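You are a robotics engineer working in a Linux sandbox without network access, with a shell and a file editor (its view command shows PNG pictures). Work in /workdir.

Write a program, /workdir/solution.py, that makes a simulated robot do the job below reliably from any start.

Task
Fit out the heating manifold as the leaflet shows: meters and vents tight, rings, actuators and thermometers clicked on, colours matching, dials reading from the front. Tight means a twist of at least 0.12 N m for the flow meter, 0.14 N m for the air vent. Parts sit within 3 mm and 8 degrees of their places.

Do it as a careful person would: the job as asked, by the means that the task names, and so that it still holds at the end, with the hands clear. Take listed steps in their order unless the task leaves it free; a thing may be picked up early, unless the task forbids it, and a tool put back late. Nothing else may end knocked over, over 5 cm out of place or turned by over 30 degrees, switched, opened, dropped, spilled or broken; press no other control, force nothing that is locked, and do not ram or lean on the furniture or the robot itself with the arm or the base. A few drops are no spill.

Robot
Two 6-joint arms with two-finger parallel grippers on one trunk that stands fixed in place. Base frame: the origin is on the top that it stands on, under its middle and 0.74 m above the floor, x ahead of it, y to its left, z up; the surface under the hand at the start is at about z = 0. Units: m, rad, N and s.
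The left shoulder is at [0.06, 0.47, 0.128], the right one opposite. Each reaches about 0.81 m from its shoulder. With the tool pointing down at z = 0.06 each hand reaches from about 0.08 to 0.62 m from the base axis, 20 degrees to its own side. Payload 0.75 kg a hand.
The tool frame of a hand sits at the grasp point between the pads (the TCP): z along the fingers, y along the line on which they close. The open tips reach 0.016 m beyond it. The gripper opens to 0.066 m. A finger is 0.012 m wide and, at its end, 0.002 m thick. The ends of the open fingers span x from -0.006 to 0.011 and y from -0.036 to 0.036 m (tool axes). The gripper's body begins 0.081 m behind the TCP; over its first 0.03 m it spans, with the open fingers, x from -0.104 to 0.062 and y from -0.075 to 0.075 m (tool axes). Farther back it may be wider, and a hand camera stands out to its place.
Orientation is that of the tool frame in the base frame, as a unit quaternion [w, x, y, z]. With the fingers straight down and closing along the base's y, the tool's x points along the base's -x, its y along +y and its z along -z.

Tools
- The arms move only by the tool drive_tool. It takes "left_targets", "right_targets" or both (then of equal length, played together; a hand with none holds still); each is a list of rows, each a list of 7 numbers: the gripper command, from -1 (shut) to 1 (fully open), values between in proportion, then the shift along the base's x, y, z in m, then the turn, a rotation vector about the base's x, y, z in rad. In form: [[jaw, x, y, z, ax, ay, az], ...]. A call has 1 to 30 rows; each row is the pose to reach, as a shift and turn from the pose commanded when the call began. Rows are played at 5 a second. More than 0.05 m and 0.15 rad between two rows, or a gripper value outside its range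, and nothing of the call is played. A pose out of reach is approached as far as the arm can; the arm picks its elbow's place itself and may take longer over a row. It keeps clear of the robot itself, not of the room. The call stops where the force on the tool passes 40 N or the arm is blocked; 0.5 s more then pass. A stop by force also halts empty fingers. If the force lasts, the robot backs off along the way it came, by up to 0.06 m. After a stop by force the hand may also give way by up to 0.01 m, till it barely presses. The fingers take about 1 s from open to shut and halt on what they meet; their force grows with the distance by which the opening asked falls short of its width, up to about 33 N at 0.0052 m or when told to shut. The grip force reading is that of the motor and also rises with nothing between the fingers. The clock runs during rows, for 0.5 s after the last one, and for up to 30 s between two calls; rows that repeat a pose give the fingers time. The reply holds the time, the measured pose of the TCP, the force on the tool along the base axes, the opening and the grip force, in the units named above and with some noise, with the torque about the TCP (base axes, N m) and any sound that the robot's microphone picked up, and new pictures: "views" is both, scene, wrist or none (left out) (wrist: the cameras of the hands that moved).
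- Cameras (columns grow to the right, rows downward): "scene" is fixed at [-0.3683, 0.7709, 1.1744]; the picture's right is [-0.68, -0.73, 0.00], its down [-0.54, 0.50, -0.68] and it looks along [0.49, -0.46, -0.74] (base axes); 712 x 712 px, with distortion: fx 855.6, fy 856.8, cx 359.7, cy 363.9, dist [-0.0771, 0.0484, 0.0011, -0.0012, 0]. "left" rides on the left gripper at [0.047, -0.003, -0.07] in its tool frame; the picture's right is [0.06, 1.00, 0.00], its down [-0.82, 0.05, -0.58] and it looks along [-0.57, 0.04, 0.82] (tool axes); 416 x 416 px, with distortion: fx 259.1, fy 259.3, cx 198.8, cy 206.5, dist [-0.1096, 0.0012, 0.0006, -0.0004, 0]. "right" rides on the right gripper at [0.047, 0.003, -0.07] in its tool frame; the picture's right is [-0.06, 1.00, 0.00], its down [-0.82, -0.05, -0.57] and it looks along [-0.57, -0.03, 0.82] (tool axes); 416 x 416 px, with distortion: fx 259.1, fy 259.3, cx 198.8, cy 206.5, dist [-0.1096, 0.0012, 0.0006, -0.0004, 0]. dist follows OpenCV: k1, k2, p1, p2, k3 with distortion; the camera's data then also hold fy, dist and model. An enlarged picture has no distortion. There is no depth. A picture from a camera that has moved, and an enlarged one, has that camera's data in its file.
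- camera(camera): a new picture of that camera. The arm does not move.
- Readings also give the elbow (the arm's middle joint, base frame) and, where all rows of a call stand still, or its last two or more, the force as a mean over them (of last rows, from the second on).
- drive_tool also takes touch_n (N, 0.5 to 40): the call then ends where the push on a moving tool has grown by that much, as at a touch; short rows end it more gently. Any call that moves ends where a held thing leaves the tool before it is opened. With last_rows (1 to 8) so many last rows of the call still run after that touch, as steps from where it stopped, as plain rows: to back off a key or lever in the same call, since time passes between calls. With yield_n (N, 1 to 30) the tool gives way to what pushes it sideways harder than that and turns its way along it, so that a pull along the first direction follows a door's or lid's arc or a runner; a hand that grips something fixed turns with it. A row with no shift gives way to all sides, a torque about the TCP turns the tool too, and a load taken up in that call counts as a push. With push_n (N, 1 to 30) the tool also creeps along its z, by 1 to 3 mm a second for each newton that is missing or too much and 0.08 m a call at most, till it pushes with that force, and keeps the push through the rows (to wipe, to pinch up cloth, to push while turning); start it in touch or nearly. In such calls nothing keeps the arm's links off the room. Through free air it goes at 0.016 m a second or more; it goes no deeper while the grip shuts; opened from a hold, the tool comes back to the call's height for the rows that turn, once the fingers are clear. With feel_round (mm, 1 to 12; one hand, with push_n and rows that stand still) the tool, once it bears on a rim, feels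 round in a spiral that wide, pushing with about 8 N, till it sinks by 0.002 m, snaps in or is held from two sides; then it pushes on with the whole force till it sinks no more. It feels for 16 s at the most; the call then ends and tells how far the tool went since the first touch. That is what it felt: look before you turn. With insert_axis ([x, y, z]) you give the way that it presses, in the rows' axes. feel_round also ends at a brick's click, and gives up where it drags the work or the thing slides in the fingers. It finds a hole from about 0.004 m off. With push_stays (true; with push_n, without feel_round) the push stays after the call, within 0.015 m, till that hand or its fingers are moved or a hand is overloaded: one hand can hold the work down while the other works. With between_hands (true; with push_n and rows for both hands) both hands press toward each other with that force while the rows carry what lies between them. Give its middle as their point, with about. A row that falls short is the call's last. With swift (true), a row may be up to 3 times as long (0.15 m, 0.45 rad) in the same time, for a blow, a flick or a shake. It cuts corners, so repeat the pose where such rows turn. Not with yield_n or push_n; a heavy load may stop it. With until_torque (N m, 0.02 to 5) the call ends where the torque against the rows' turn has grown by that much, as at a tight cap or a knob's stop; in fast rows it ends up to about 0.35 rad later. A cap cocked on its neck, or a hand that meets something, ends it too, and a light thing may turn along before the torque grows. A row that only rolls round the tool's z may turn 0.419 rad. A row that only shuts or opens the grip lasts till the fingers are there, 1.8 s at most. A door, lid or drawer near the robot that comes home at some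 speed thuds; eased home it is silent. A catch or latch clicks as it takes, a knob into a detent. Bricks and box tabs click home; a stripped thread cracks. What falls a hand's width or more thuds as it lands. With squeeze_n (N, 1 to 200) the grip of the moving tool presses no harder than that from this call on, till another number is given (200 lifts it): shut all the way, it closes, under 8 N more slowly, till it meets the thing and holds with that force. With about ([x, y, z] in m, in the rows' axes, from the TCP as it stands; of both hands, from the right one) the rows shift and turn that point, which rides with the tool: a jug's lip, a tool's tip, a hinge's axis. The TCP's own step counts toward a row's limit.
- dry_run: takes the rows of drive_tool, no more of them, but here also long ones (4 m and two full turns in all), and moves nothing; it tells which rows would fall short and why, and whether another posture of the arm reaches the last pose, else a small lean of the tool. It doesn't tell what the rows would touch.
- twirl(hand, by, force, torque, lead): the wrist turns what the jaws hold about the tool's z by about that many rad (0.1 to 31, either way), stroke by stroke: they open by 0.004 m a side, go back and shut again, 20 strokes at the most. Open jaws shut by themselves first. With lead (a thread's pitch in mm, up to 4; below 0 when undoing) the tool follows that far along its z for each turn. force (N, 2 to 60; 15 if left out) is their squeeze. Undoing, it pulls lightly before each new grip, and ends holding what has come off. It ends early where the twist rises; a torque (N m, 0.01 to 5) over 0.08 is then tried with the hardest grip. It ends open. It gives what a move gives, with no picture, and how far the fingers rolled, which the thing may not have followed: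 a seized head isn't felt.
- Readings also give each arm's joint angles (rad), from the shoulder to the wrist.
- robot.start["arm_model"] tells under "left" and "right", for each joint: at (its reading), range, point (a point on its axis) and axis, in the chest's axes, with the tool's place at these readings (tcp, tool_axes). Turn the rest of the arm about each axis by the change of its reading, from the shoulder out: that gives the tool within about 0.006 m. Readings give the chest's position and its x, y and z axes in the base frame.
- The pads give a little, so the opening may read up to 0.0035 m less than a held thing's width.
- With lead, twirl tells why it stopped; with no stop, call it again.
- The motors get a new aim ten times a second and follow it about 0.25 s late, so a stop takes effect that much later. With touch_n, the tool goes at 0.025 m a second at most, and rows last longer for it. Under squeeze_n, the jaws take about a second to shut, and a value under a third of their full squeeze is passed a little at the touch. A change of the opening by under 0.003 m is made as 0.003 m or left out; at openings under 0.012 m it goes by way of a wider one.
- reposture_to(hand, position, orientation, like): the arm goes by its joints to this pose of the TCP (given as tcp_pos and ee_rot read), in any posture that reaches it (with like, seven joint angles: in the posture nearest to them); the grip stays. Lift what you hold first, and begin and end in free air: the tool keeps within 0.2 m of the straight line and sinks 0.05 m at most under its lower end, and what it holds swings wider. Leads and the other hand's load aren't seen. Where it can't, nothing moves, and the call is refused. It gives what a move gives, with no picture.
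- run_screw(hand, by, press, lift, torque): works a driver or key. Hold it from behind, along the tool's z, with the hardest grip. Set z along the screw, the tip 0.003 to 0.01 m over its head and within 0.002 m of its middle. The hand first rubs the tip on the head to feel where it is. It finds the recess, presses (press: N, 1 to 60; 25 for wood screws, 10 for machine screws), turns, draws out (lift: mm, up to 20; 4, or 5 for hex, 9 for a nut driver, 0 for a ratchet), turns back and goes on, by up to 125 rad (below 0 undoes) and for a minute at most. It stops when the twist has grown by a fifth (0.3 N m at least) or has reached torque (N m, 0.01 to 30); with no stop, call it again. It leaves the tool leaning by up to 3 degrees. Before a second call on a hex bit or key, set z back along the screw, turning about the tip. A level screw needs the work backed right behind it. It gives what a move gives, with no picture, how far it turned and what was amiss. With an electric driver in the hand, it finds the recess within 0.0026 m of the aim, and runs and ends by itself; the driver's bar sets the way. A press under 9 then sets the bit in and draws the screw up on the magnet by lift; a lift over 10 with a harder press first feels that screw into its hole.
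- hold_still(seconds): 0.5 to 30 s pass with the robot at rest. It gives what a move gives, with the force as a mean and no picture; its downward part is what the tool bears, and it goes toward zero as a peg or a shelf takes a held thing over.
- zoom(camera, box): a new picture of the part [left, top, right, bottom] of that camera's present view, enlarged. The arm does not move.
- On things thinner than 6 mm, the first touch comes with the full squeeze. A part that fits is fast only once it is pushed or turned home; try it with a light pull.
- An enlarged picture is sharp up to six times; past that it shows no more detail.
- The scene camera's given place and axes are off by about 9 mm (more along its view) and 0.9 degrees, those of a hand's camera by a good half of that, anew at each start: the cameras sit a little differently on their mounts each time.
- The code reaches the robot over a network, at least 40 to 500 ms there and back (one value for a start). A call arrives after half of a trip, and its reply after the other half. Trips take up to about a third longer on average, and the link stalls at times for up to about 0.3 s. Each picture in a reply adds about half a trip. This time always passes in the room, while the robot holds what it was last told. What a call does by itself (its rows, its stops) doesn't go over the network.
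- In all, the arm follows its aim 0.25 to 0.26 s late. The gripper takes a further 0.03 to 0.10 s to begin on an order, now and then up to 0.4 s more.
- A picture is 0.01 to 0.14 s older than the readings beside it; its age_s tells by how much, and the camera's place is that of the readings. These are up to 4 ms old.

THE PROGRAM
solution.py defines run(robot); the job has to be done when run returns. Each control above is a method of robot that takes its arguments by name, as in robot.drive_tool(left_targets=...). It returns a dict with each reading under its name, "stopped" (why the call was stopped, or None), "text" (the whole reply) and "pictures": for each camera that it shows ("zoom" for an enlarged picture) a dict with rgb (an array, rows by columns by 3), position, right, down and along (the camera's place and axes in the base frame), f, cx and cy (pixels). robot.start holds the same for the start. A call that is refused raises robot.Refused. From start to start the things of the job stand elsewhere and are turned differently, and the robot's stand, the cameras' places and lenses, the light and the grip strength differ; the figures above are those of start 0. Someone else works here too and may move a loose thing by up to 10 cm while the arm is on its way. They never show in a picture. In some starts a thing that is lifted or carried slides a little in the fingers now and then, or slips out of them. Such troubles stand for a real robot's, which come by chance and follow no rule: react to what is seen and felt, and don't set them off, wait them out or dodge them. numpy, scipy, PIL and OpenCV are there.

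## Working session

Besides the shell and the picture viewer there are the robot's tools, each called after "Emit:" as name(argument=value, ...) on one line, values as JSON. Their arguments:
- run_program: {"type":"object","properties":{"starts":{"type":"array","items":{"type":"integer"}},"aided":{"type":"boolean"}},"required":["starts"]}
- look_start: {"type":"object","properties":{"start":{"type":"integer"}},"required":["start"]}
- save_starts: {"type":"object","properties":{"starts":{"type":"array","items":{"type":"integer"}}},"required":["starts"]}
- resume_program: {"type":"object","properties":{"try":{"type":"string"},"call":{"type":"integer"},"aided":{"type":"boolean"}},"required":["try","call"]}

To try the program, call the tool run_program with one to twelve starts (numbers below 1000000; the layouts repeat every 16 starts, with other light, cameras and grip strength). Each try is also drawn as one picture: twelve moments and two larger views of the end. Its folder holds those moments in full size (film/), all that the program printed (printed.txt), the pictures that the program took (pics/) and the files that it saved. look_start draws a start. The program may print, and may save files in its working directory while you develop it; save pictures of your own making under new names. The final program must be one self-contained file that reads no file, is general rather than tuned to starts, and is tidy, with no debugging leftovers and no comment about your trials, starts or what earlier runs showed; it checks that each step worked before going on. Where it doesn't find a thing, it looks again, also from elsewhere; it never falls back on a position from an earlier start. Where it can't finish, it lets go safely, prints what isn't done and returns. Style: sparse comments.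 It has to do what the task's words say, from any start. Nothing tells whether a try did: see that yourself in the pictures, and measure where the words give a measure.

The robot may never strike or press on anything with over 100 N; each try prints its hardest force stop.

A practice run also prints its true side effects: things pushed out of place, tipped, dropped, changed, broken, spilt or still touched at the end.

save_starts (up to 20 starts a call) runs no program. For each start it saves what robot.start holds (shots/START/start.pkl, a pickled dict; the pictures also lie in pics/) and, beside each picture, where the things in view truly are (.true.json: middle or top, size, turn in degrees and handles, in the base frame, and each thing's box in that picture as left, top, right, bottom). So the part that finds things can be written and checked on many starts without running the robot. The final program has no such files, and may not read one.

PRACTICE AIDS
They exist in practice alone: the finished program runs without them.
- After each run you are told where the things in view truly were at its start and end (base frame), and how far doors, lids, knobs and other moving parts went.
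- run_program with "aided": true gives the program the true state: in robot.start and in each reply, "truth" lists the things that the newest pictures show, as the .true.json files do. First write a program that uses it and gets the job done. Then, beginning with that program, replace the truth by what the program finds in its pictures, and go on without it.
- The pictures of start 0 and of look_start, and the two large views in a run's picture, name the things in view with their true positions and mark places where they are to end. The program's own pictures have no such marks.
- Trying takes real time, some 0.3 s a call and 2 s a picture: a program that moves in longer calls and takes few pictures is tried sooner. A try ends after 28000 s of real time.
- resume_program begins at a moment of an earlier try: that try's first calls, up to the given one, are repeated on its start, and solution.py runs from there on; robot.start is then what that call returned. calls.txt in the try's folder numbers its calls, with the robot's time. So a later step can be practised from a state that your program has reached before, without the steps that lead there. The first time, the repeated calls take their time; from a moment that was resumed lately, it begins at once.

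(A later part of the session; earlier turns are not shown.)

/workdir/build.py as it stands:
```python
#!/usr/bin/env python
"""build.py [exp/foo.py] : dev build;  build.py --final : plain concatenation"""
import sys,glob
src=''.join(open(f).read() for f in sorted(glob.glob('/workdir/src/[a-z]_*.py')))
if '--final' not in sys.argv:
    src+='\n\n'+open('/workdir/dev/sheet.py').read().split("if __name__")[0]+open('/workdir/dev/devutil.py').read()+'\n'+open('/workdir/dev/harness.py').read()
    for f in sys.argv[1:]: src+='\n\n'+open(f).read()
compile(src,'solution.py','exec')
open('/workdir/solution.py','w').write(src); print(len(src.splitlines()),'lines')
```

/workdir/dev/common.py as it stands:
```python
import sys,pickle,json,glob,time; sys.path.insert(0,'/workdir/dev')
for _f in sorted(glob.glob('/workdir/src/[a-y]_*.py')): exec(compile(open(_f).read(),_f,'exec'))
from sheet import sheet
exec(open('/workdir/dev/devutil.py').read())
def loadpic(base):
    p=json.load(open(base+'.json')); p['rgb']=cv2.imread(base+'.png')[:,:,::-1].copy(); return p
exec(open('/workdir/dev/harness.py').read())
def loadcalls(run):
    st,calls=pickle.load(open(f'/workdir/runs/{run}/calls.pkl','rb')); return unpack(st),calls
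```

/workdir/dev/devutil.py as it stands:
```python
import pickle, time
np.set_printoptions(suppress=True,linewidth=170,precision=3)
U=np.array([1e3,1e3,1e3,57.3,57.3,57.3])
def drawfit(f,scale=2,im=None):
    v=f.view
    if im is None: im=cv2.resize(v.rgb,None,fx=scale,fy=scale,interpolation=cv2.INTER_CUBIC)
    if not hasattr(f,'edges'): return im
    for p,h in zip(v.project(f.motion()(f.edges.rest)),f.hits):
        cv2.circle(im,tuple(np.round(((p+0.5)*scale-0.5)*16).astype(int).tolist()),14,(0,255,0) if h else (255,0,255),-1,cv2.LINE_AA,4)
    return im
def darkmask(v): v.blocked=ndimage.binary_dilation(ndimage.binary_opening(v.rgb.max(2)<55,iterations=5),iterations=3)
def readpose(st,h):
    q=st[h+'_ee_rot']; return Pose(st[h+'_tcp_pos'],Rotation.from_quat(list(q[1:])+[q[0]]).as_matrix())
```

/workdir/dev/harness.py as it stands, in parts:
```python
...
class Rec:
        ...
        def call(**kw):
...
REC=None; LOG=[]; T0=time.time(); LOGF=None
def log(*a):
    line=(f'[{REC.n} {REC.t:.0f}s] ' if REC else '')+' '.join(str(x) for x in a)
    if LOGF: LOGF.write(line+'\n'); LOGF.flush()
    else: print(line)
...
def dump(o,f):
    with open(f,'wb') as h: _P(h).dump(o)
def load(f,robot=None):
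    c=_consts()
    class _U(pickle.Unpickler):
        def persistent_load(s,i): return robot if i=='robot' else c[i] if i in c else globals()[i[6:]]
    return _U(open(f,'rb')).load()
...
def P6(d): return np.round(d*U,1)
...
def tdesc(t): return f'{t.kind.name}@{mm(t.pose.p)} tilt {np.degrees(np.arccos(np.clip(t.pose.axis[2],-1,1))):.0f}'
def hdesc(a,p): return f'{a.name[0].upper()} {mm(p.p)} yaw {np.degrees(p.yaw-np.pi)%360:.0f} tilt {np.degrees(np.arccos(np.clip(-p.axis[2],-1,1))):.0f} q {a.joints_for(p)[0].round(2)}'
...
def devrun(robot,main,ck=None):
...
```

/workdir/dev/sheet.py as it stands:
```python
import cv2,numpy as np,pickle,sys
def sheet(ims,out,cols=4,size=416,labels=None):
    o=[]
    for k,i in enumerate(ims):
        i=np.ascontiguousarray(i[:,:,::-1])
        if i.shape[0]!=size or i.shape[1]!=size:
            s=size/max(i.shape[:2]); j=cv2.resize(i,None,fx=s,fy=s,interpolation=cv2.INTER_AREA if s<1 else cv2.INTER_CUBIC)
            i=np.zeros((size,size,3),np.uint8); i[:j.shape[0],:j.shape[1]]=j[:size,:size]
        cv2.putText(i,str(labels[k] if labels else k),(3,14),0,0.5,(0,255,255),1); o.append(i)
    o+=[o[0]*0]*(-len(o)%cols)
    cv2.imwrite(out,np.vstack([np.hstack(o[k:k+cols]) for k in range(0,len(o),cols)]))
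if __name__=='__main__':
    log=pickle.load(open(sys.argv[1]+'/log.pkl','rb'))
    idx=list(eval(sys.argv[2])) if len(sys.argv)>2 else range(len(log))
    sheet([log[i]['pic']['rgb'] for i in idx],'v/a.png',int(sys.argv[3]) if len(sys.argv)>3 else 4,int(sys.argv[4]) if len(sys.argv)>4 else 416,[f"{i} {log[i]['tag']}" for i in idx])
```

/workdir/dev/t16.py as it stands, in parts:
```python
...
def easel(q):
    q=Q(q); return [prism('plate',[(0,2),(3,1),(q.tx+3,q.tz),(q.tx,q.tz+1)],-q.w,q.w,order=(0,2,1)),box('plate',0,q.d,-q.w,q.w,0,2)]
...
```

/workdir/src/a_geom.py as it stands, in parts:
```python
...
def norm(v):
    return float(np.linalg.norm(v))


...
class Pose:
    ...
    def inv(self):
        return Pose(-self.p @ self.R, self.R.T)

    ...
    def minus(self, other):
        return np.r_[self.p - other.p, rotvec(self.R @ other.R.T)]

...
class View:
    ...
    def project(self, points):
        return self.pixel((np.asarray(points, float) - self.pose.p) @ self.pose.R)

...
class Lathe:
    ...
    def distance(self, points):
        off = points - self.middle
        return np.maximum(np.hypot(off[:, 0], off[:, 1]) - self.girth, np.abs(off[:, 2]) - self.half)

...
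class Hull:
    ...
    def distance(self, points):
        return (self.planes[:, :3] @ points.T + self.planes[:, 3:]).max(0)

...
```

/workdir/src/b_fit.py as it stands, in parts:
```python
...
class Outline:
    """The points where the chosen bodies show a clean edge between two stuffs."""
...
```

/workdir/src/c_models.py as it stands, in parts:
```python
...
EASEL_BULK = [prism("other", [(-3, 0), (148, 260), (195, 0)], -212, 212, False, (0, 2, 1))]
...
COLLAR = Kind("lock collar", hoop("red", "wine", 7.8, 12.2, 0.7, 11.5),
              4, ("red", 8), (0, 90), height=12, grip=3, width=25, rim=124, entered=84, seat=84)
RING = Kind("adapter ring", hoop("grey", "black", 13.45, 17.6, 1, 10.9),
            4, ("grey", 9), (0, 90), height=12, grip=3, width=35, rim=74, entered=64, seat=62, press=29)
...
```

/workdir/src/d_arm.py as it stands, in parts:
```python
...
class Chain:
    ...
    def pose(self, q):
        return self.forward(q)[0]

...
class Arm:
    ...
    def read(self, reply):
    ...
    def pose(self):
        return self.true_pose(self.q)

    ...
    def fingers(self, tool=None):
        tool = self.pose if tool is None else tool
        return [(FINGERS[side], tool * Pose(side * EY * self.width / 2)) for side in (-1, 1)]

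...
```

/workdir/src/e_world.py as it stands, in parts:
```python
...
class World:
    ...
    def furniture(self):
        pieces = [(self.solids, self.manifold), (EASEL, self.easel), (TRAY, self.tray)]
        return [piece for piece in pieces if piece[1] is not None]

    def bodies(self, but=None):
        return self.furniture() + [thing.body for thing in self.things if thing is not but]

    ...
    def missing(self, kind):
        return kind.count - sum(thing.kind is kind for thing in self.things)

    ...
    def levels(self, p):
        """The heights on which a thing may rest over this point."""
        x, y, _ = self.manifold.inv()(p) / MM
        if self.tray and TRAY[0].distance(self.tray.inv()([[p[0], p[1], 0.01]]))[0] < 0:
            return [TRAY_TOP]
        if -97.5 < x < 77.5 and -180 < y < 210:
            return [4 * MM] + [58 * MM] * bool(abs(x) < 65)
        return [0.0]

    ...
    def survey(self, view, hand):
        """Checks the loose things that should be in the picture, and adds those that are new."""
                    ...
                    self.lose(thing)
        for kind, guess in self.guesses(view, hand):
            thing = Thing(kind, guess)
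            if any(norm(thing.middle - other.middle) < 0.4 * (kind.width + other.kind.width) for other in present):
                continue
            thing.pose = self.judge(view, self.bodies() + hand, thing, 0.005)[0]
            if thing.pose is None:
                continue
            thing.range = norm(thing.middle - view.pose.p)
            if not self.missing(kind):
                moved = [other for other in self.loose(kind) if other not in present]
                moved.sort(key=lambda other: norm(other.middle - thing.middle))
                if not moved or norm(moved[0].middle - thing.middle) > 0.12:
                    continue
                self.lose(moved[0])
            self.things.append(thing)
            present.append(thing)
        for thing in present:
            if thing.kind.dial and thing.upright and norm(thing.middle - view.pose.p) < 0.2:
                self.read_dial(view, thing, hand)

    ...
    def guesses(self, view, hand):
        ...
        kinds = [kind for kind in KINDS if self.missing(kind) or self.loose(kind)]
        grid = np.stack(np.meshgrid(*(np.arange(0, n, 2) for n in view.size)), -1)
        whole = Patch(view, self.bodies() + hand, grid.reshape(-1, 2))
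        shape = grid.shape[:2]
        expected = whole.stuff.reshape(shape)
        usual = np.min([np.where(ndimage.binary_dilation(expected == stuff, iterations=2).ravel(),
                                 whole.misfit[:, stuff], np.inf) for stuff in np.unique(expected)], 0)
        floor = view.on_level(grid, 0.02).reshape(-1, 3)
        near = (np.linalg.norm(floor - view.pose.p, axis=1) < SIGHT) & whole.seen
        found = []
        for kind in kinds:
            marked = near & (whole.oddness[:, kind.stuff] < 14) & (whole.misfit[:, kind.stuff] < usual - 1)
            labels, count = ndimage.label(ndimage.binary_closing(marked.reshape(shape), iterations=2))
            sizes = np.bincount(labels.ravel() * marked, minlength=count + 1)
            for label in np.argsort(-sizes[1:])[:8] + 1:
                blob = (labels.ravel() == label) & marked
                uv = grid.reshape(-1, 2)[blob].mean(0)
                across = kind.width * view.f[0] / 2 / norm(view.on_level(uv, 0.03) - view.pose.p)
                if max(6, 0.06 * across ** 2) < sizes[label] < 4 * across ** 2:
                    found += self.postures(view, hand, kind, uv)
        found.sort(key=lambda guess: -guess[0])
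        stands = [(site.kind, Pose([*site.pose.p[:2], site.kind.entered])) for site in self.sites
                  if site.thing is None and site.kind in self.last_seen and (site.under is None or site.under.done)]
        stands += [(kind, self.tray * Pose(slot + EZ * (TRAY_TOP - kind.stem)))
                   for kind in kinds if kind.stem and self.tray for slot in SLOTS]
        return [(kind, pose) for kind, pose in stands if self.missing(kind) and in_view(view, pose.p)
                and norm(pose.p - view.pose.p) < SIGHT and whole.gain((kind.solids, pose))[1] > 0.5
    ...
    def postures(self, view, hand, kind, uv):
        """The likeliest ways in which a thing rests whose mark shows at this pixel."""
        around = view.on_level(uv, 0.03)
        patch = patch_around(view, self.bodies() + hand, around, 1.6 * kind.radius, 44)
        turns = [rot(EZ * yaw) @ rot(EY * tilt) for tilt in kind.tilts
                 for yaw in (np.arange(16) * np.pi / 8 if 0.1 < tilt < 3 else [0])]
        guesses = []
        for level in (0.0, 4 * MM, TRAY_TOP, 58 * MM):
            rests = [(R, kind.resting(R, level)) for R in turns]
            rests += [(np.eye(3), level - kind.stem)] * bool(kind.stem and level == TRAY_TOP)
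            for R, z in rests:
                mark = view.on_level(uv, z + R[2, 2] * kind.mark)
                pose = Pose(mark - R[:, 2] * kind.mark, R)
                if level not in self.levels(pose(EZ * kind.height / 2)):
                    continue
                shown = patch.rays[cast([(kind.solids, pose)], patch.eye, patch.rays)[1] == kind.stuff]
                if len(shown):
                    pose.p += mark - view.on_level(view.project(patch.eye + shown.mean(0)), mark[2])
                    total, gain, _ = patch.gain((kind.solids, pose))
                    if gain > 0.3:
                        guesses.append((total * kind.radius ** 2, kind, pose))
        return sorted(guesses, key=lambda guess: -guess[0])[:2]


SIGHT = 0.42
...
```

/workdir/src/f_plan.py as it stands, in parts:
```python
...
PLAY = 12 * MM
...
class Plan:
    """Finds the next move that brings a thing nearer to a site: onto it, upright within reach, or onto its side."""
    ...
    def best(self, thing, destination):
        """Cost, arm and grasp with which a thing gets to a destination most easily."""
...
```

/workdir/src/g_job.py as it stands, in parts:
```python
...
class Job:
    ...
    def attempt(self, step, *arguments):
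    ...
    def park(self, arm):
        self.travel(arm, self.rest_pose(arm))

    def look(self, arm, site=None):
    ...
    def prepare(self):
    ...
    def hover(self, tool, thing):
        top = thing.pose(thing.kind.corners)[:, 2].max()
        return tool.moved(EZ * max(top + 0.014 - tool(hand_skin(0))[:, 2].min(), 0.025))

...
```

```bash
cd /workdir; cut -c1-200 runs/019_start0/log.txt; du -sh runs/019_start0; df -h /workdir | tail -1
```

```text
[5 9s] furniture True [(array([330.7,  47.7]), -0.01), (array([487.1,  52.4]), 0.25), (array([349.5, 460.9]), 0.21)]
[8 21s]    sight False 129/0.50 cam change [0. 0. 0. 0. 0. 0.] local [0. 0. 0.]
[8 21s]    sight True 647/0.83 cam change [  9.6 -16.8   9.3   0.1  -0.9  -2.8] local [0. 0. 0.]
[11 26s]    sight True 177/0.68 cam change [ 2.3 -1.7 -0.   0.2 -0.   0. ] local [0. 0. 0.]
[11 26s]    sight True 812/0.85 cam change [ 0.3 -0.3  0.1 -0.1  0.  -0. ] local [0. 0. 0.]
[14 30s]    sight True 604/0.88 cam change [-0.8 -0.2  0.   0.1 -0.1 -0.1] local [0. 0. 0.]
[16 35s]    sight True 666/0.79 cam change [ 0.6 -0.3  0.7  0.   0.1  0. ] local [0. 0. 0.]
[18 39s]    sight True 698/0.93 cam change [-0.1  0.1 -0.1  0.  -0.1 -0. ] local [0. 0. 0.]
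[21 42s]    sight True 606/0.88 cam change [ 0.2  0.  -0.1  0.   0.   0. ] local [0. 0. 0.]
[23 47s]    sight True 826/0.88 cam change [ 0.1  0.2 -0.  -0.   0.  -0. ] local [0. 0. 0.]
[27 57s]    sight False 125/0.49 cam change [0. 0. 0. 0. 0. 0.] local [0. 0. 0.]
[27 57s]    sight True 628/0.83 cam change [ 21.2 -10.8  12.1   1.1   0.9   1. ] local [0. 0. 0.]
[29 62s]    sight True 163/0.64 cam change [-0.3 -2.4 -0.1  0.3 -0.1  0. ] local [0. 0. 0.]
[29 62s]    sight True 830/0.90 cam change [-0.8 -0.1 -0.1  0.2 -0.1 -0. ] local [0. 0. 0.]
[32 65s]    sight True 673/0.77 cam change [ 0.5  0.1  0.3 -0.1  0.1 -0.1] local [0. 0. 0.]
[35 70s]    sight True 722/0.82 cam change [ 0.2  0.4 -0.8 -0.1  0.1  0. ] local [0. 0. 0.]
[38 74s]    sight True 708/0.79 cam change [ 0.1 -0.1  0.  -0.  -0.   0. ] local [0. 0. 0.]
[41 78s]    sight True 651/0.80 cam change [-0.2 -0.2  0.   0.  -0.  -0. ] local [0. 0. 0.]
[44 83s]    sight True 618/0.78 cam change [ 0.1 -0.1  0.1  0.   0.   0. ] local [0. 0. 0.]
[44 83s]    found green actuator@[ 420.8 -191.6   -0. ] tilt 0 view 8 range 0.39
[44 83s]    found adapter ring@[ 343.4 -196.2   -1. ] tilt 0 view 8 range 0.39
[44 83s]    found yellow actuator@[524.4  34.   21. ] tilt 90 view 11 range 0.41
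[44 83s]    found adapter ring@[ 144.7 -122.7   -1. ] tilt 0 view 11 range 0.37
[44 83s]    found orange actuator@[ 204.5 -350.2   21.1] tilt 90 view 14 range 0.42
[44 83s]    found adapter ring@[ 191.2 -262.4   -1. ] tilt 0 view 14 range 0.39
[44 83s]    found adapter ring@[ 264.4 -272.    -1. ] tilt 0 view 14 range 0.39
[44 83s]    found purple actuator@[ 485.6 -200.5    0.1] tilt 0 view 21 range 0.40
[44 83s]    found lock collar@[192.4 313.5  12.2] tilt 90 view 32 range 0.41
[44 83s]    found flow meter@[395.6 388.4  18. ] tilt 0 view 35 range 0.38
[44 83s]    found lock collar@[ 92.4 174.2  -0.7] tilt 0 view 38 range 0.39
[44 83s] search [('flow meter', 3), ('air vent', 2), ('lock collar', 2), ('red thermometer', 1), ('blue thermometer', 1)]
[47 105s]    sight True 784/0.79 cam change [ 0.   0.3 -0.1 -0.   0.   0. ] local [0. 0. 0.]
[51 115s]    sight True 345/0.88 cam change [ 0.5 -0.2  0.1 -0.  -0.  -0. ] local [0. 0. 0.]
[51 115s]    found flow meter@[383.8 440.3  18. ] tilt 0 view 51 range 0.30
[51 115s]    found flow meter@[372.3 492.4  18. ] tilt 0 view 51 range 0.34
[51 115s]    found flow meter@[361.2 544.6  18. ] tilt 0 view 51 range 0.37
[51 115s]    found air vent@[313.6 479.3  18.1] tilt 0 view 51 range 0.32
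[51 115s]    found air vent@[302.4 531.3  18. ] tilt 0 view 51 range 0.36
[51 115s]    found red thermometer@[324.8 427.2   7. ] tilt 0 view 51 range 0.30
[51 115s]    found blue thermometer@[336.1 375.6   7. ] tilt 0 view 51 range 0.28
[51 115s]    found lock collar@[522.5 468.2  12.2] tilt 90 view 51 range 0.40
[55 128s]    sight True 407/0.76 cam change [-0.3  0.  -0.1 -0.  -0.   0. ] local [0. 0. 0.]
[57 134s]    sight True 382/0.83 cam change [-0.1  0.   0.1 -0.  -0.  -0. ] local [0. 0. 0.]
[60 141s]    sight True 913/0.86 cam change [ 0.1 -0.   0.   0.   0.  -0. ] local [0. 0. 0.]
[68 162s]    sight True 253/0.89 cam change [ 0.3  0.7 -0.3  0.1 -0.   0. ] local [0. 0. 0.]
[71 168s]    sight True 355/0.91 cam change [ 0.1 -0.2 -0.1  0.   0.  -0. ] local [0. 0. 0.]
[74 176s]    lost lock collar@[186.3 316.5  12.1] tilt 90 view 74
[74 176s]    found lock collar@[233.6 476.1  -0.7] tilt 0 view 74 range 0.27
[74 176s]    found lock collar@[184.5 322.9  12.2] tilt 90 view 74 range 0.33
[74 176s] searched, missing []
[74 176s] things ['green actuator@[ 420.4 -192.3   -0.1] tilt 0', 'adapter ring@[ 343.6 -196.8   -0.8] tilt 0', 'yellow actuator@[524.4  34.   21. ] tilt 90', 'adapter ring@[ 144.6 -123.3   -0.8] tilt
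[74 176s] cpu {'way': 1, 'refine': 5, 'find_furniture': 6, 'route': 0, 'sight': 3, 'guesses': 20, 'survey': 32, 'lookout': 2, 'attempt': 1, 'search': 19}
26M	runs/019_start0
/dev/vda        252G  2.2G   79G   3% /
```

```bash
cd /workdir; cat > dev/show.py <<'E'
"""show.py RUN call[,call...] [cols size]: views with the believed things drawn in"""
exec(open('/workdir/dev/common.py').read())
def overlay(w,v,hand,scale=1.5):
    im=cv2.resize(v.rgb,None,fx=scale,fy=scale,interpolation=cv2.INTER_CUBIC)
    B=w.bodies()+hand; n=len(w.furniture())
    if len(w.things):
        o=Outline(v,B,range(n,n+len(w.things)),3)
        for p in v.project(o.points): cv2.circle(im,tuple(np.round(((p+0.5)*scale-0.5)*16).astype(int).tolist()),10,(0,255,0),-1,cv2.LINE_AA,4)
    return im
if __name__=='__main__':
    d=glob.glob(f'/workdir/runs/{sys.argv[1]}*')[0]; ims=[]; ns=sys.argv[2].split(',')
    for n in ns:
        w,v,hand=load(f'{d}/v/{n}.pkl')[:3]
        if isinstance(hand,Arm): hand=hand.fingers()
        if n.isdigit(): w.survey(v,hand)
        ims.append(overlay(w,v,hand))
    sheet(ims,'/workdir/v/a.png',int(sys.argv[3]) if len(sys.argv)>3 else 3,int(sys.argv[4]) if len(sys.argv)>4 else 520,ns)
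E
python dev/show.py 019 11,14,32,51,74,71 3 600 2>&1 | grep -v -i warn
```

```text
  uv = grid.reshape(-1, 2)[blob].mean(0)
  ret = um.true_divide(
```

View /workdir/v/a.png

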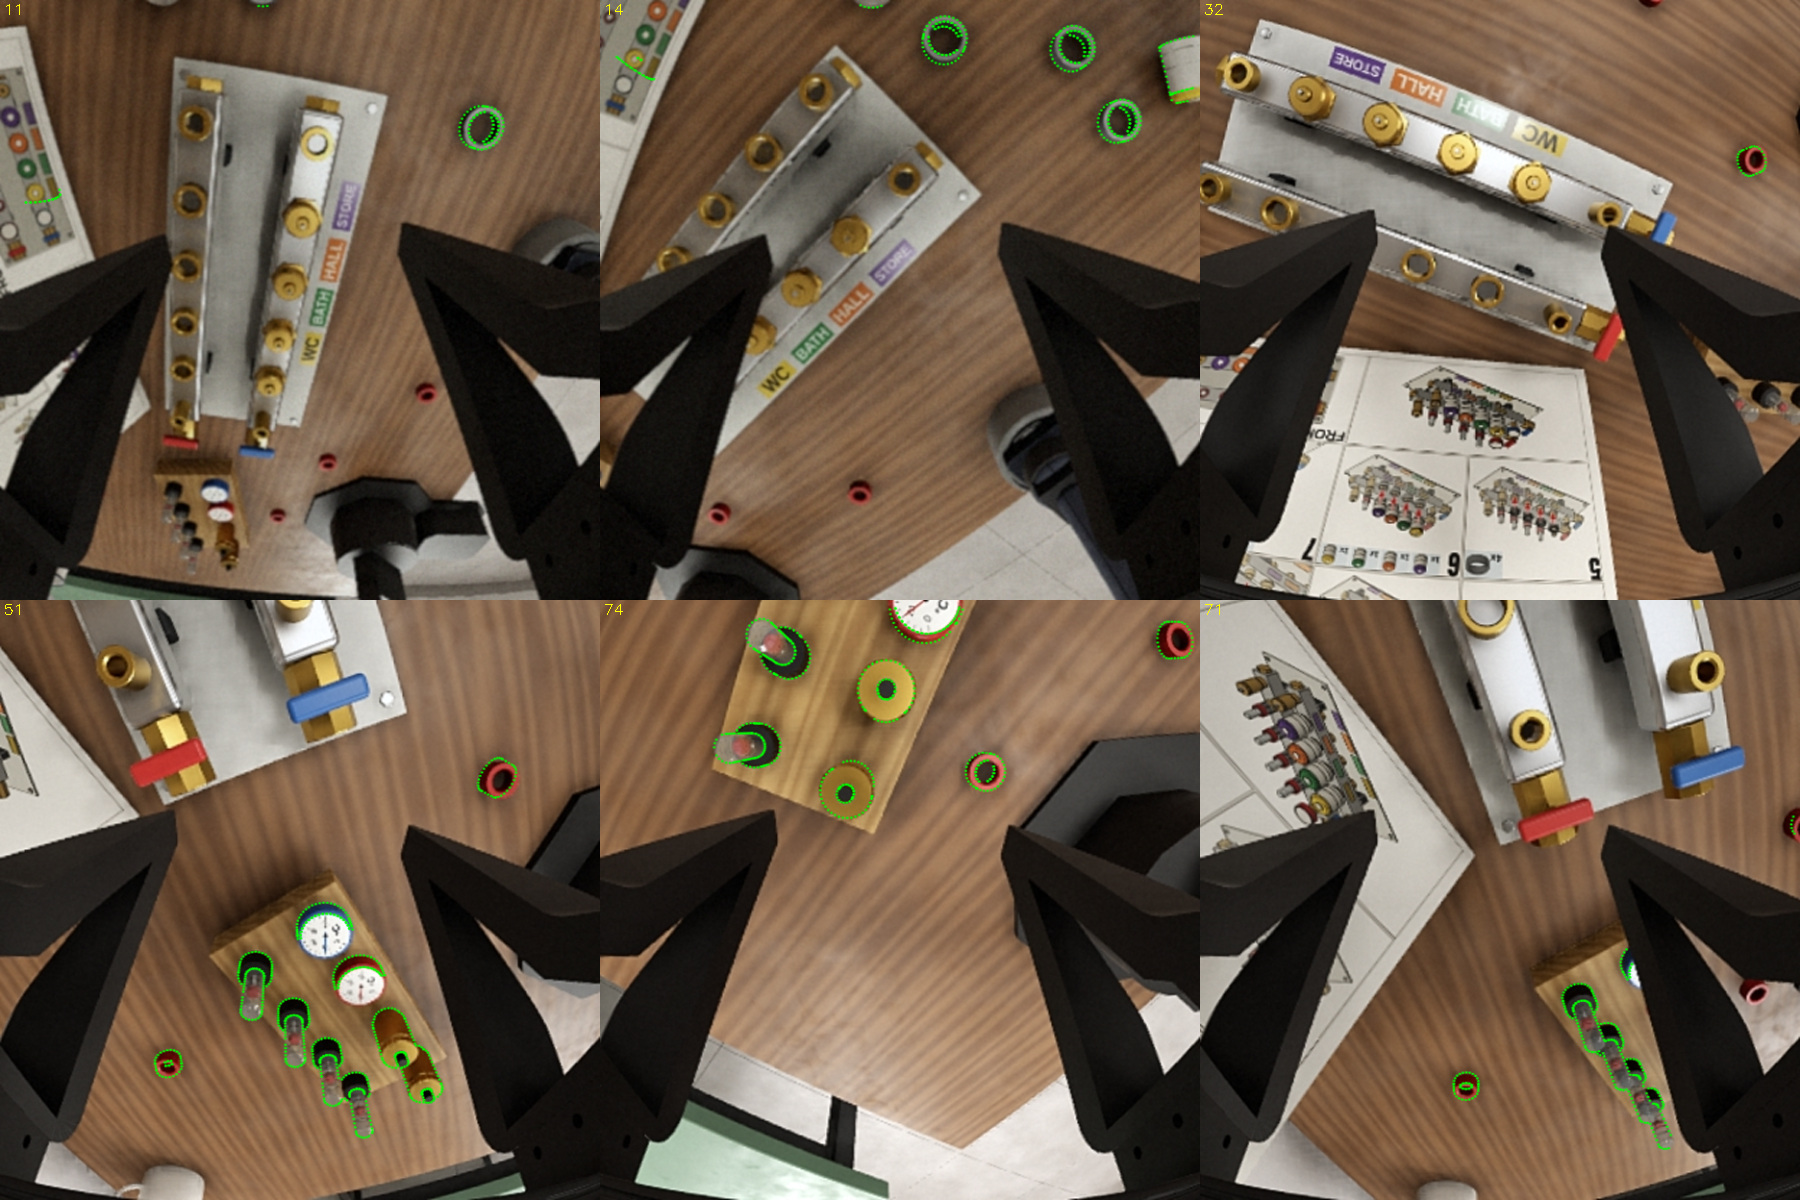

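```bash
cd /workdir; python - <<'E'
p='/workdir/src/e_world.py'; s=open(p).read()
old=s[s.index("            thing.range = norm(thing.middle - view.pose.p)\n            if not self.missing"):s.index("            self.things.append(thing)")]
s=s.replace(old,"            thing.range = norm(thing.middle - view.pose.p)\n")
s=s.replace("return kind.count - sum(thing.kind is kind for thing in self.things)","return max(kind.count - sum(thing.kind is kind for thing in self.things), 0)")
s=s.replace("near = (np.linalg.norm(floor - view.pose.p, axis=1) < SIGHT) & whole.seen","near = (np.linalg.norm(floor - view.pose.p, axis=1) < SIGHT) & (whole.owner != 1)")
s=s.replace("""                blob = (labels.ravel() == label) & marked
                uv = grid.reshape(-1, 2)[blob].mean(0)
""","""                if sizes[label] < 7:
                    break
                uv = grid.reshape(-1, 2)[(labels.ravel() == label) & marked].mean(0)
""").replace("if max(6, 0.06 * across ** 2) < sizes","if 0.06 * across ** 2 < sizes")
s=s.replace("guesses.append((total * kind.radius ** 2, kind, pose))","guesses.append((total * kind.radius ** 2 * (1.4 if R[2, 2] > 0.99 else 1), kind, pose))")
s=s.replace("""        if -97.5 < x < 77.5 and -180 < y < 210:""","""        if EASEL_BULK[0].distance(self.easel.inv()([[p[0], p[1], 0.002]]))[0] < 0:
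            return []
        if -97.5 < x < 77.5 and -180 < y < 210:""")
open(p,'w').write(s)
E
cat > exp/f1.py <<'E'
def main(job):
    job.prepare(); w=job.world
    log('things',[tdesc(t) for t in w.things])
    for t in list(w.things):
        if t in w.things and t.kind.name in ('lock collar','yellow actuator','red thermometer') or t.kind is RING and t.pose.p[0]<0.2:
            if t.kind is COLLAR and min(norm((t.pose.p-a.shoulder)[:2]) for a in job.arms)>0.2 and t.pose.p[0]<0.4: continue
            site=[s for s in w.sites if s.kind is t.kind][0]; p=Plan(w,job.arms,t,site,0)
            c,a,g=p.best(t,p.onto_site)
            if not a: c,a,g=p.best(t,p.onto_table)
            log('plan',tdesc(t),c,a and hdesc(a,g))
            if a and job.attempt(job.travel,a,job.hover(g,t),t.kind.width+2*PLAY): job.look(a); log('   now',t in w.present,tdesc(t),'miss',P6(a.pose.minus(job.hover(g,t))))
    job.park(job.active); dump(job,f'ck_{REC.n}.pkl')
def run(robot): devrun(robot,main)
E
python build.py exp/f1.py
```

```text
2095 lines
```

Emit:
run_program(starts=[1,2,6,9,11,14])

```text
start 1: the program ran to its end; ended at 452 s after 183 calls; force stops 0; side effects: none; picture: runs/020_start1/film.png
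truly, at the start (base frame, m): lock collar middle [0.201, 0.228, 0.006], turned -72.0 degrees; lock collar middle [0.142, -0.04, 0.006], turned 150.0 degrees; lock collar middle [0.181, 0.465, 0.006], turned 98.0 degrees; lock collar middle [0.159, 0.371, 0.006], turned 152.0 degrees; flow meter middle [0.403, 0.392, 0.05], turned -91.0 degrees; valve adapter ring middle [0.166, -0.173, 0.006], turned -106.0 degrees; yellow actuator middle [0.127, -0.296, 0.026], turned -128.0 degrees; flow meter middle [0.402, 0.339, 0.05], turned -91.0 degrees; valve adapter ring middle [0.222, -0.308, 0.006], turned -74.0 degrees; green actuator middle [0.38, -0.289, 0.021], turned -179.0 degrees; flow meter middle [0.401, 0.286, 0.05], turned -91.0 degrees; valve adapter ring middle [0.31, -0.27, 0.006], turned -71.0 degrees; orange actuator middle [0.226, -0.427, 0.026], turned -98.0 degrees; flow meter middle [0.4, 0.233, 0.05], turned -91.0 degrees; valve adapter ring middle [0.309, -0.329, 0.006], turned -75.0 degrees; purple actuator middle [0.334, -0.406, 0.026], turned -87.0 degrees
truly, at the end (base frame, m): lock collar middle [0.201, 0.228, 0.006], turned -72.0 degrees; lock collar middle [0.181, 0.465, 0.006], turned 98.0 degrees; lock collar middle [0.159, 0.371, 0.006], turned 152.0 degrees; flow meter middle [0.403, 0.392, 0.05], turned -91.0 degrees; yellow actuator middle [0.127, -0.296, 0.026], turned -128.0 degrees; flow meter middle [0.402, 0.339, 0.05], turned -91.0 degrees; valve adapter ring middle [0.222, -0.308, 0.006], turned -74.0 degrees; green actuator middle [0.38, -0.289, 0.021], turned -179.0 degrees; flow meter middle [0.401, 0.286, 0.05], turned -91.0 degrees; orange actuator middle [0.226, -0.427, 0.026], turned -98.0 degrees; flow meter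 middle [0.4, 0.233, 0.05], turned -91.0 degrees; purple actuator middle [0.334, -0.406, 0.026], turned -87.0 degrees; air vent middle [0.343, 0.393, 0.047], turned -91.0 degrees; red thermometer middle [0.341, 0.287, 0.024], turned -91.0 degrees; air vent middle [0.342, 0.34, 0.047], turned -91.0 degrees; blue thermometer middle [0.34, 0.234, 0.024], turned -91.0 degrees
calls 183 pics 93 sim 452s real 465s cpu 109s

start 2: the program ran to its end; ended at 402 s after 184 calls; force stops 0; side effects: none; picture: runs/020_start2/film.png
truly, at the start (base frame, m): lock collar middle [0.263, 0.373, 0.006], turned 156.0 degrees; lock collar middle [0.259, 0.27, 0.006], turned -166.0 degrees; lock collar middle [0.196, 0.245, 0.006], turned -73.0 degrees; lock collar middle [0.189, 0.533, 0.006], turned 108.0 degrees; flow meter middle [0.414, 0.468, 0.05], turned -91.0 degrees; valve adapter ring middle [0.178, -0.217, 0.006], turned -99.0 degrees; yellow actuator middle [0.13, -0.296, 0.026], turned -125.0 degrees; flow meter middle [0.414, 0.415, 0.05], turned -91.0 degrees; valve adapter ring middle [0.276, -0.345, 0.006], turned -88.0 degrees; green actuator middle [0.376, -0.217, 0.021], turned 11.0 degrees; flow meter middle [0.413, 0.362, 0.05], turned -91.0 degrees; valve adapter ring middle [0.269, -0.21, 0.006], turned -80.0 degrees; orange actuator middle [0.372, -0.404, 0.021], turned 59.0 degrees; flow meter middle [0.412, 0.309, 0.05], turned -91.0 degrees; valve adapter ring middle [0.305, -0.275, 0.006], turned -110.0 degrees; purple actuator middle [0.393, -0.29, 0.026], turned -105.0 degrees
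truly, at the end (base frame, m): lock collar middle [0.263, 0.373, 0.006], turned 156.0 degrees; lock collar middle [0.259, 0.27, 0.006], turned -166.0 degrees; lock collar middle [0.196, 0.245, 0.006], turned -73.0 degrees; lock collar middle [0.189, 0.533, 0.006], turned 108.0 degrees; flow meter middle [0.414, 0.468, 0.05], turned -91.0 degrees; valve adapter ring middle [0.178, -0.217, 0.006], turned -99.0 degrees; yellow actuator middle [0.13, -0.296, 0.026], turned -125.0 degrees; flow meter middle [0.414, 0.415, 0.05], turned -91.0 degrees; valve adapter ring middle [0.276, -0.345, 0.006], turned -88.0 degrees; green actuator middle [0.376, -0.217, 0.021], turned 11.0 degrees; flow meter middle [0.413, 0.362, 0.05], turned -91.0 degrees; valve adapter ring middle [0.269, -0.21, 0.006], turned -80.0 degrees; orange actuator middle [0.372, -0.404, 0.021], turned 59.0 degrees; flow meter middle [0.412, 0.309, 0.05], turned -91.0 degrees; valve adapter ring middle [0.305, -0.275, 0.006], turned -110.0 degrees; purple actuator middle [0.393, -0.29, 0.026], turned -105.0 degrees
calls 184 pics 102 sim 402s real 440s cpu 103s

start 6: the program ran to its end; ended at 436 s after 172 calls; force stops 0; side effects: none; picture: runs/020_start6/film.png
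truly, at the start (base frame, m): lock collar middle [0.413, 0.526, 0.006], turned 43.0 degrees; lock collar middle [0.431, 0.633, 0.006], turned 39.0 degrees; lock collar middle [0.12, 0.589, 0.006], turned -148.0 degrees; lock collar middle [0.164, 0.779, 0.006], turned 89.0 degrees; flow meter middle [0.268, 0.643, 0.05], turned -81.0 degrees; valve adapter ring middle [0.118, 0.016, 0.006], turned -108.0 degrees; yellow actuator middle [0.092, -0.162, 0.026], turned -122.0 degrees; flow meter middle [0.276, 0.59, 0.05], turned -81.0 degrees; valve adapter ring middle [0.171, -0.133, 0.006], turned 26.0 degrees; green actuator middle [0.441, -0.009, 0.026], turned -118.0 degrees; flow meter middle [0.283, 0.538, 0.05], turned -81.0 degrees; valve adapter ring middle [0.195, -0.029, 0.006], turned -93.0 degrees; orange actuator middle [0.199, -0.213, 0.021], turned 81.0 degrees; flow meter middle [0.291, 0.485, 0.05], turned -81.0 degrees; valve adapter ring middle [0.246, -0.085, 0.006], turned -76.0 degrees; purple actuator middle [0.402, -0.107, 0.026], turned -94.0 degrees
truly, at the end (base frame, m): lock collar middle [0.413, 0.526, 0.006], turned 43.0 degrees; lock collar middle [0.431, 0.633, 0.006], turned 39.0 degrees; lock collar middle [0.12, 0.589, 0.006], turned -148.0 degrees; lock collar middle [0.164, 0.779, 0.006], turned 89.0 degrees; flow meter middle [0.268, 0.643, 0.05], turned -81.0 degrees; valve adapter ring middle [0.118, 0.016, 0.006], turned -108.0 degrees; yellow actuator middle [0.092, -0.162, 0.026], turned -122.0 degrees; flow meter middle [0.276, 0.59, 0.05], turned -81.0 degrees; valve adapter ring middle [0.171, -0.133, 0.006], turned 26.0 degrees; flow meter middle [0.283, 0.538, 0.05], turned -81.0 degrees; valve adapter ring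 middle [0.195, -0.029, 0.006], turned -93.0 degrees; flow meter middle [0.291, 0.485, 0.05], turned -81.0 degrees; air vent middle [0.208, 0.634, 0.047], turned -81.0 degrees; red thermometer middle [0.224, 0.529, 0.024], turned -81.0 degrees; air vent middle [0.216, 0.581, 0.047], turned -81.0 degrees; blue thermometer middle [0.232, 0.476, 0.024], turned -81.0 degrees
calls 172 pics 100 sim 436s real 463s cpu 116s

start 9: the program ran to its end; ended at 424 s after 170 calls; force stops 0; side effects: none; picture: runs/020_start9/film.png
truly, at the start (base frame, m): lock collar middle [0.027, 0.254, 0.006], turned -130.0 degrees; lock collar middle [0.275, 0.22, 0.006], turned 87.0 degrees; lock collar middle [0.162, 0.147, 0.006], turned 173.0 degrees; lock collar middle [0.202, 0.463, 0.006], turned 153.0 degrees; flow meter middle [0.42, 0.414, 0.05], turned -76.0 degrees; valve adapter ring middle [0.172, -0.259, 0.006], turned -89.0 degrees; yellow actuator middle [0.139, -0.323, 0.026], turned -66.0 degrees; flow meter middle [0.433, 0.363, 0.05], turned -76.0 degrees; valve adapter ring middle [0.236, -0.29, 0.006], turned -116.0 degrees; green actuator middle [0.366, -0.276, 0.026], turned -76.0 degrees; flow meter middle [0.447, 0.311, 0.05], turned -76.0 degrees; valve adapter ring middle [0.303, -0.254, 0.006], turned -92.0 degrees; orange actuator middle [0.299, -0.47, 0.021], turned 61.0 degrees; flow meter middle [0.46, 0.26, 0.05], turned -76.0 degrees; valve adapter ring middle [0.308, -0.349, 0.006], turned -110.0 degrees; purple actuator middle [0.392, -0.394, 0.026], turned -121.0 degrees
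truly, at the end (base frame, m): lock collar middle [0.027, 0.254, 0.006], turned -130.0 degrees; lock collar middle [0.275, 0.22, 0.006], turned 87.0 degrees; lock collar middle [0.202, 0.463, 0.006], turned 153.0 degrees; flow meter middle [0.42, 0.414, 0.05], turned -76.0 degrees; valve adapter ring middle [0.172, -0.259, 0.006], turned -89.0 degrees; yellow actuator middle [0.139, -0.323, 0.026], turned -66.0 degrees; flow meter middle [0.433, 0.363, 0.05], turned -76.0 degrees; valve adapter ring middle [0.236, -0.29, 0.006], turned -116.0 degrees; green actuator middle [0.366, -0.276, 0.026], turned -76.0 degrees; flow meter middle [0.447, 0.311, 0.05], turned -76.0 degrees; valve adapter ring middle [0.303, -0.254, 0.006], turned -92.0 degrees; orange actuator middle [0.299, -0.47, 0.021], turned 61.0 degrees; flow meter middle [0.46, 0.26, 0.05], turned -76.0 degrees; valve adapter ring middle [0.308, -0.349, 0.006], turned -110.0 degrees; purple actuator middle [0.392, -0.394, 0.026], turned -121.0 degrees; air vent middle [0.362, 0.399, 0.047], turned -76.0 degrees
calls 170 pics 94 sim 424s real 448s cpu 104s

start 11: the program ran to its end; ended at 372 s after 168 calls; force stops 0; side effects: none; picture: runs/020_start11/film.png
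truly, at the start (base frame, m): lock collar middle [0.162, 0.255, 0.006], turned 46.0 degrees; lock collar middle [0.604, 0.357, 0.006], turned 56.0 degrees; lock collar middle [0.468, 0.549, 0.006], turned -64.0 degrees; lock collar middle [0.16, -0.06, 0.006], turned 22.0 degrees; flow meter middle [0.376, 0.463, 0.05], turned -100.0 degrees; valve adapter ring middle [0.201, -0.214, 0.006], turned -104.0 degrees; yellow actuator middle [0.137, -0.253, 0.026], turned -80.0 degrees; flow meter middle [0.367, 0.411, 0.05], turned -100.0 degrees; valve adapter ring middle [0.241, -0.305, 0.006], turned -98.0 degrees; green actuator middle [0.425, -0.222, 0.021], turned 137.0 degrees; flow meter middle [0.358, 0.359, 0.05], turned -100.0 degrees; valve adapter ring middle [0.305, -0.208, 0.006], turned -75.0 degrees; orange actuator middle [0.269, -0.396, 0.026], turned -95.0 degrees; flow meter middle [0.349, 0.306, 0.05], turned -100.0 degrees; valve adapter ring middle [0.34, -0.286, 0.006], turned -90.0 degrees; purple actuator middle [0.4, -0.344, 0.026], turned -86.0 degrees
truly, at the end (base frame, m): lock collar middle [0.162, 0.255, 0.006], turned 46.0 degrees; lock collar middle [0.604, 0.357, 0.006], turned 56.0 degrees; lock collar middle [0.468, 0.549, 0.006], turned -64.0 degrees; lock collar middle [0.16, -0.06, 0.006], turned 22.0 degrees; flow meter middle [0.376, 0.463, 0.05], turned -100.0 degrees; valve adapter ring middle [0.201, -0.214, 0.006], turned -104.0 degrees; yellow actuator middle [0.137, -0.253, 0.026], turned -80.0 degrees; flow meter middle [0.367, 0.411, 0.05], turned -100.0 degrees; valve adapter ring middle [0.241, -0.305, 0.006], turned -98.0 degrees; green actuator middle [0.425, -0.222, 0.021], turned 137.0 degrees; flow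 meter middle [0.358, 0.359, 0.05], turned -100.0 degrees; valve adapter ring middle [0.305, -0.208, 0.006], turned -75.0 degrees; orange actuator middle [0.269, -0.396, 0.026], turned -95.0 degrees; flow meter middle [0.349, 0.306, 0.05], turned -100.0 degrees; valve adapter ring middle [0.34, -0.286, 0.006], turned -90.0 degrees; purple actuator middle [0.4, -0.344, 0.026], turned -86.0 degrees
calls 168 pics 91 sim 372s real 407s cpu 106s

start 14: the program ran to its end; ended at 381 s after 170 calls; force stops 0; side effects: none; picture: runs/020_start14/film.png
truly, at the start (base frame, m): lock collar middle [0.25, 0.434, 0.006], turned 3.0 degrees; lock collar middle [0.136, 0.193, 0.006], turned -180.0 degrees; lock collar middle [0.463, 0.15, 0.006], turned 161.0 degrees; lock collar middle [0.103, 0.343, 0.006], turned -121.0 degrees; flow meter middle [0.489, 0.399, 0.05], turned -95.0 degrees; valve adapter ring middle [0.14, -0.255, 0.006], turned -117.0 degrees; yellow actuator middle [0.161, -0.344, 0.021], turned 145.0 degrees; flow meter middle [0.484, 0.347, 0.05], turned -95.0 degrees; valve adapter ring middle [0.238, -0.328, 0.006], turned -124.0 degrees; green actuator middle [0.382, -0.264, 0.026], turned -76.0 degrees; flow meter middle [0.48, 0.294, 0.05], turned -95.0 degrees; valve adapter ring middle [0.316, -0.288, 0.006], turned -80.0 degrees; orange actuator middle [0.354, -0.466, 0.021], turned -175.0 degrees; flow meter middle [0.475, 0.241, 0.05], turned -95.0 degrees; valve adapter ring middle [0.241, -0.256, 0.006], turned -74.0 degrees; purple actuator middle [0.422, -0.376, 0.026], turned -112.0 degrees
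truly, at the end (base frame, m): lock collar middle [0.25, 0.434, 0.006], turned 3.0 degrees; lock collar middle [0.136, 0.193, 0.006], turned -180.0 degrees; lock collar middle [0.463, 0.15, 0.006], turned 161.0 degrees; lock collar middle [0.103, 0.343, 0.006], turned -121.0 degrees; flow meter middle [0.489, 0.399, 0.05], turned -95.0 degrees; valve adapter ring middle [0.14, -0.255, 0.006], turned -117.0 degrees; yellow actuator middle [0.161, -0.344, 0.021], turned 145.0 degrees; flow meter middle [0.484, 0.347, 0.05], turned -95.0 degrees; valve adapter ring middle [0.238, -0.328, 0.006], turned -124.0 degrees; green actuator middle [0.382, -0.264, 0.026], turned -76.0 degrees; flow meter middle [0.48, 0.294, 0.05], turned -95.0 degrees; valve adapter ring middle [0.316, -0.288, 0.006], turned -80.0 degrees; orange actuator middle [0.354, -0.466, 0.021], turned -175.0 degrees; flow meter middle [0.475, 0.241, 0.05], turned -95.0 degrees; valve adapter ring middle [0.241, -0.256, 0.006], turned -74.0 degrees; purple actuator middle [0.422, -0.376, 0.026], turned -112.0 degrees
calls 170 pics 97 sim 380s real 422s cpu 104s
```

```bash
cd /workdir; grep -h -E "furniture|plan|now|MISHAP|STOP|searched|Error" runs/020*/log.txt | cut -c1-190
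```

```text
[5 12s] furniture True [(array([296.5, -52.8]), 0.01), (array([ 462.9, -106.4]), 0.16), (array([352.7, 295.2]), -0.01)]
[170 408s] searched, missing [('flow meter', 1), ('air vent', 2), ('lock collar', 2), ('orange actuator', 1)]
[170 408s] plan adapter ring@[ 150.6 -192.     0.2] tilt 0 0.8355648882359921 R [ 149.9 -189.5   19.7] yaw 105 tilt 0 q [ 1.2   0.1   2.2   0.06  0.85 -0.62]
[175 423s]    now True adapter ring@[ 150.2 -191.9    0.4] tilt 0 miss [-2.  -1.2 -0.4 -0.4  0.   0.3]
[175 423s] plan red thermometer@[322.4 269.7   7. ] tilt 0 0.8422978286212204 L [324.2 268.   47.5] yaw 315 tilt 0 q [ 0.59  0.12  2.07 -0.03  0.96 -0.17]
[179 435s]    now True red thermometer@[323.3 269.3   6.9] tilt 0 miss [-0.3  1.1 -0.4 -0.   0.1  0.2]
[179 435s] plan yellow actuator@[ 112.5 -314.6    0.1] tilt 0 0.3173015425236899 R [ 113.7 -312.4   44.6] yaw 60 tilt 0 q [ 1.16 -0.36  2.6   0.06  0.91  0.12]
[182 446s]    now True yellow actuator@[ 112.6 -314.6    0.9] tilt 0 miss [ 0.2 -1.1 -1.1 -0.4  0.3  0.2]
[183 452s] cpu {'way': 3, 'refine': 12, 'find_furniture': 8, 'route': 2, 'sight': 5, 'guesses': 49, 'survey': 78, 'lookout': 8, 'attempt': 4, 'search': 73, 'read_dial': 0}
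[5 8s] furniture True [(array([311. ,  18.6]), 0.01), (array([490. ,  73.7]), 0.02), (array([329.3, 393. ]), -0.16)]
[165 361s] searched, missing [('flow meter', 3), ('air vent', 2), ('lock collar', 2), ('yellow actuator', 1), ('red thermometer', 1)]
[165 361s] plan adapter ring@[ 199.9 -210.9   -0.1] tilt 0 1.5095336474004637 R [ 200.1 -210.7   20.8] yaw 45 tilt 11 q [ 1.12 -0.03  2.4  -0.18  0.61  0.5 ]
[167 367s]    now True adapter ring@[ 200.  -210.9    0.6] tilt 0 miss [ 2.3 -1.2  2.   0.4  0.  -0.1]
[168 372s] cpu {'way': 2, 'refine': 12, 'find_furniture': 9, 'route': 1, 'sight': 5, 'guesses': 50, 'survey': 77, 'lookout': 8, 'attempt': 3, 'search': 73}
[5 13s] furniture True [(array([304.6, -57.7]), -0.02), (array([ 442.5, -146.1]), 0.07), (array([454.9, 298.8]), -0.1)]
[161 350s] searched, missing [('flow meter', 1), ('lock collar', 2), ('yellow actuator', 1), ('orange actuator', 1), ('purple actuator', 1)]
[161 350s] plan adapter ring@[ 126.2 -273.7   -0.8] tilt 0 1.4726894499471985 R [ 126.8 -271.3   18.7] yaw 75 tilt 0 q [ 1.23 -0.13  2.5  -0.    0.75 -0.11]
[165 363s]    now True adapter ring@[ 126.9 -273.2   -0. ] tilt 0 miss [ 0.8  0.3  2.4 -0.4 -0.1  0.1]
[165 363s] plan red thermometer@[419.7 273.9   7. ] tilt 0 1.3368607403255715 L [421.5 272.1  47.5] yaw 315 tilt 0 q [ 0.42  0.29  1.81  0.06  1.05 -0.36]
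[169 374s]    now True red thermometer@[420.5 273.6   7.5] tilt 0 miss [ 0.5  0.5  0.3  0.1 -0.1 -0.1]
[170 380s] cpu {'way': 2, 'refine': 12, 'find_furniture': 9, 'route': 1, 'sight': 4, 'guesses': 48, 'survey': 73, 'lookout': 8, 'attempt': 3, 'search': 71, 'read_dial': 0}
[5 12s] furniture True [(array([315.3,  29.5]), 0.01), (array([481.5,   7.6]), -0.03), (array([384.7, 403.8]), -0.01)]
[174 371s] searched, missing [('flow meter', 1), ('air vent', 1), ('lock collar', 2), ('adapter ring', 1), ('yellow actuator', 1), ('orange actuator', 1), ('purple actuator', 1)]
[174 371s] plan adapter ring@[ 181.4 -203.3   -0.9] tilt 0 2.0476083244975243 R [ 181.4 -203.1   20. ] yaw 90 tilt 11 q [ 1.07 -0.07  2.44  0.14  0.61 -0.62]
[179 385s]    now True adapter ring@[ 181.7 -203.1    0.7] tilt 0 miss [ 0.8 -0.6 -0.5 -0.2 -0.2 -0.4]
[179 385s] plan red thermometer@[354.3 377.8   6.8] tilt 0 1.082919226048878 L [356.1 376.   47.3] yaw 315 tilt 0 q [ 0.36  0.05  2.16 -0.03  0.93 -0.48]
[183 397s]    now True red thermometer@[354.  376.8   7.1] tilt 0 miss [-1.1  0.7  0.7 -0.2  0.1  0.1]
[184 402s] cpu {'way': 2, 'refine': 11, 'find_furniture': 9, 'route': 1, 'sight': 5, 'guesses': 49, 'survey': 72, 'lookout': 8, 'attempt': 3, 'search': 68, 'read_dial': 0}
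[5 8s] furniture True [(array([244.7, 218.8]), -0.0), (array([413.4, 283.1]), -0.17), (array([233.2, 563.4]), 0.14)]
[157 393s] searched, missing [('lock collar', 1), ('yellow actuator', 1), ('green actuator', 1)]
[157 393s] plan adapter ring@[176.2 -25.6  -0.8] tilt 0 1.3340361626365858 L [178.6 -26.3  18.7] yaw 345 tilt 0 q [1.29 0.68 1.24 0.02 1.22 1.05]
[160 400s]    now True adapter ring@[177.1 -25.6   0.3] tilt 0 miss [-0.3 -0.3  2.6 -0.   0.   0.2]
[160 400s] plan adapter ring@[99.1 20.2 -0.7] tilt 0 inf None
[160 400s] plan adapter ring@[ 152.3 -129.4   -0.8] tilt 0 1.5805147066874428 L [ 152.3 -129.6   20.1] yaw 285 tilt 11 q [1.38 0.93 0.79 0.01 1.23 0.09]
[163 406s]    now True adapter ring@[ 153.2 -128.9    0.2] tilt 0 miss [ 0.4  1.3 -5.2  0.4 -0.   0. ]
[163 406s] plan red thermometer@[206.7 532.7   8. ] tilt 0 1.0060455445109953 L [206.9 532.5  49.9] yaw 315 tilt 11 q [-0.58 -0.45  2.66  0.28  0.91 -1.5 ]
[165 416s]    now True red thermometer@[207.4 532.7   7.3] tilt 0 miss [ 2.1  1.1  2.9  0.6 -0.2 -0.3]
[165 416s] plan lock collar@[101.7 594.3  -0.7] tilt 0 2.138379037479852 L [101.7 598.9  18.8] yaw 90 tilt 11 q [-1.23 -0.29  2.68  0.11  0.96  0.3 ]
[168 424s]    now True lock collar@[102.  594.6  -0.6] tilt 0 miss [ 2.8  0.9 -0.2 -0.1 -0.4 -0.1]
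[168 424s] plan lock collar@[404.9 630.3  12.2] tilt 90 15.701838308339578 L [420.4 643.4  17.6] yaw 40 tilt 40 q [-0.5   0.84  1.12  0.17  1.88  0.21]
[171 431s]    now False lock collar@[404.9 630.3  12.2] tilt 90 miss [-0.7 -1.7 -0.6  0.   0.2  0.1]
[172 436s] cpu {'way': 2, 'refine': 15, 'find_furniture': 6, 'route': 1, 'sight': 5, 'guesses': 49, 'survey': 85, 'lookout': 8, 'attempt': 3, 'search': 80, 'read_dial': 0}
[5 14s] furniture True [(array([321.4, -52.3]), 0.0), (array([501.3, -78.1]), -0.12), (array([420.6, 313.2]), 0.25)]
[161 394s] searched, missing [('lock collar', 1), ('adapter ring', 1), ('yellow actuator', 1), ('orange actuator', 1), ('purple actuator', 1)]
[161 394s] plan adapter ring@[ 180.7 -276.9   -1.1] tilt 0 1.6598577465947808 R [ 182.  -274.8   18.4] yaw 60 tilt 0 q [ 1.1  -0.09  2.46 -0.02  0.77  0.11]
[165 406s]    now True adapter ring@[ 181.2 -276.5    0.2] tilt 0 miss [-3.5 -1.9 -1.2 -0.   0.2 -0.2]
[165 406s] plan red thermometer@[397.  279.6   7.1] tilt 0 0.964422449382132 L [399.1 278.3  47.6] yaw 330 tilt 0 q [ 0.51  0.23  1.91 -0.06  1.02 -0.04]
[169 418s]    now True red thermometer@[397.2 279.1   7.2] tilt 0 miss [-0.3  3.3 -1.8  0.3  0.1  0.1]
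[170 424s] cpu {'way': 2, 'refine': 11, 'find_furniture': 8, 'route': 1, 'sight': 5, 'guesses': 50, 'survey': 74, 'lookout': 8, 'attempt': 3, 'search': 70, 'read_dial': 0}
```

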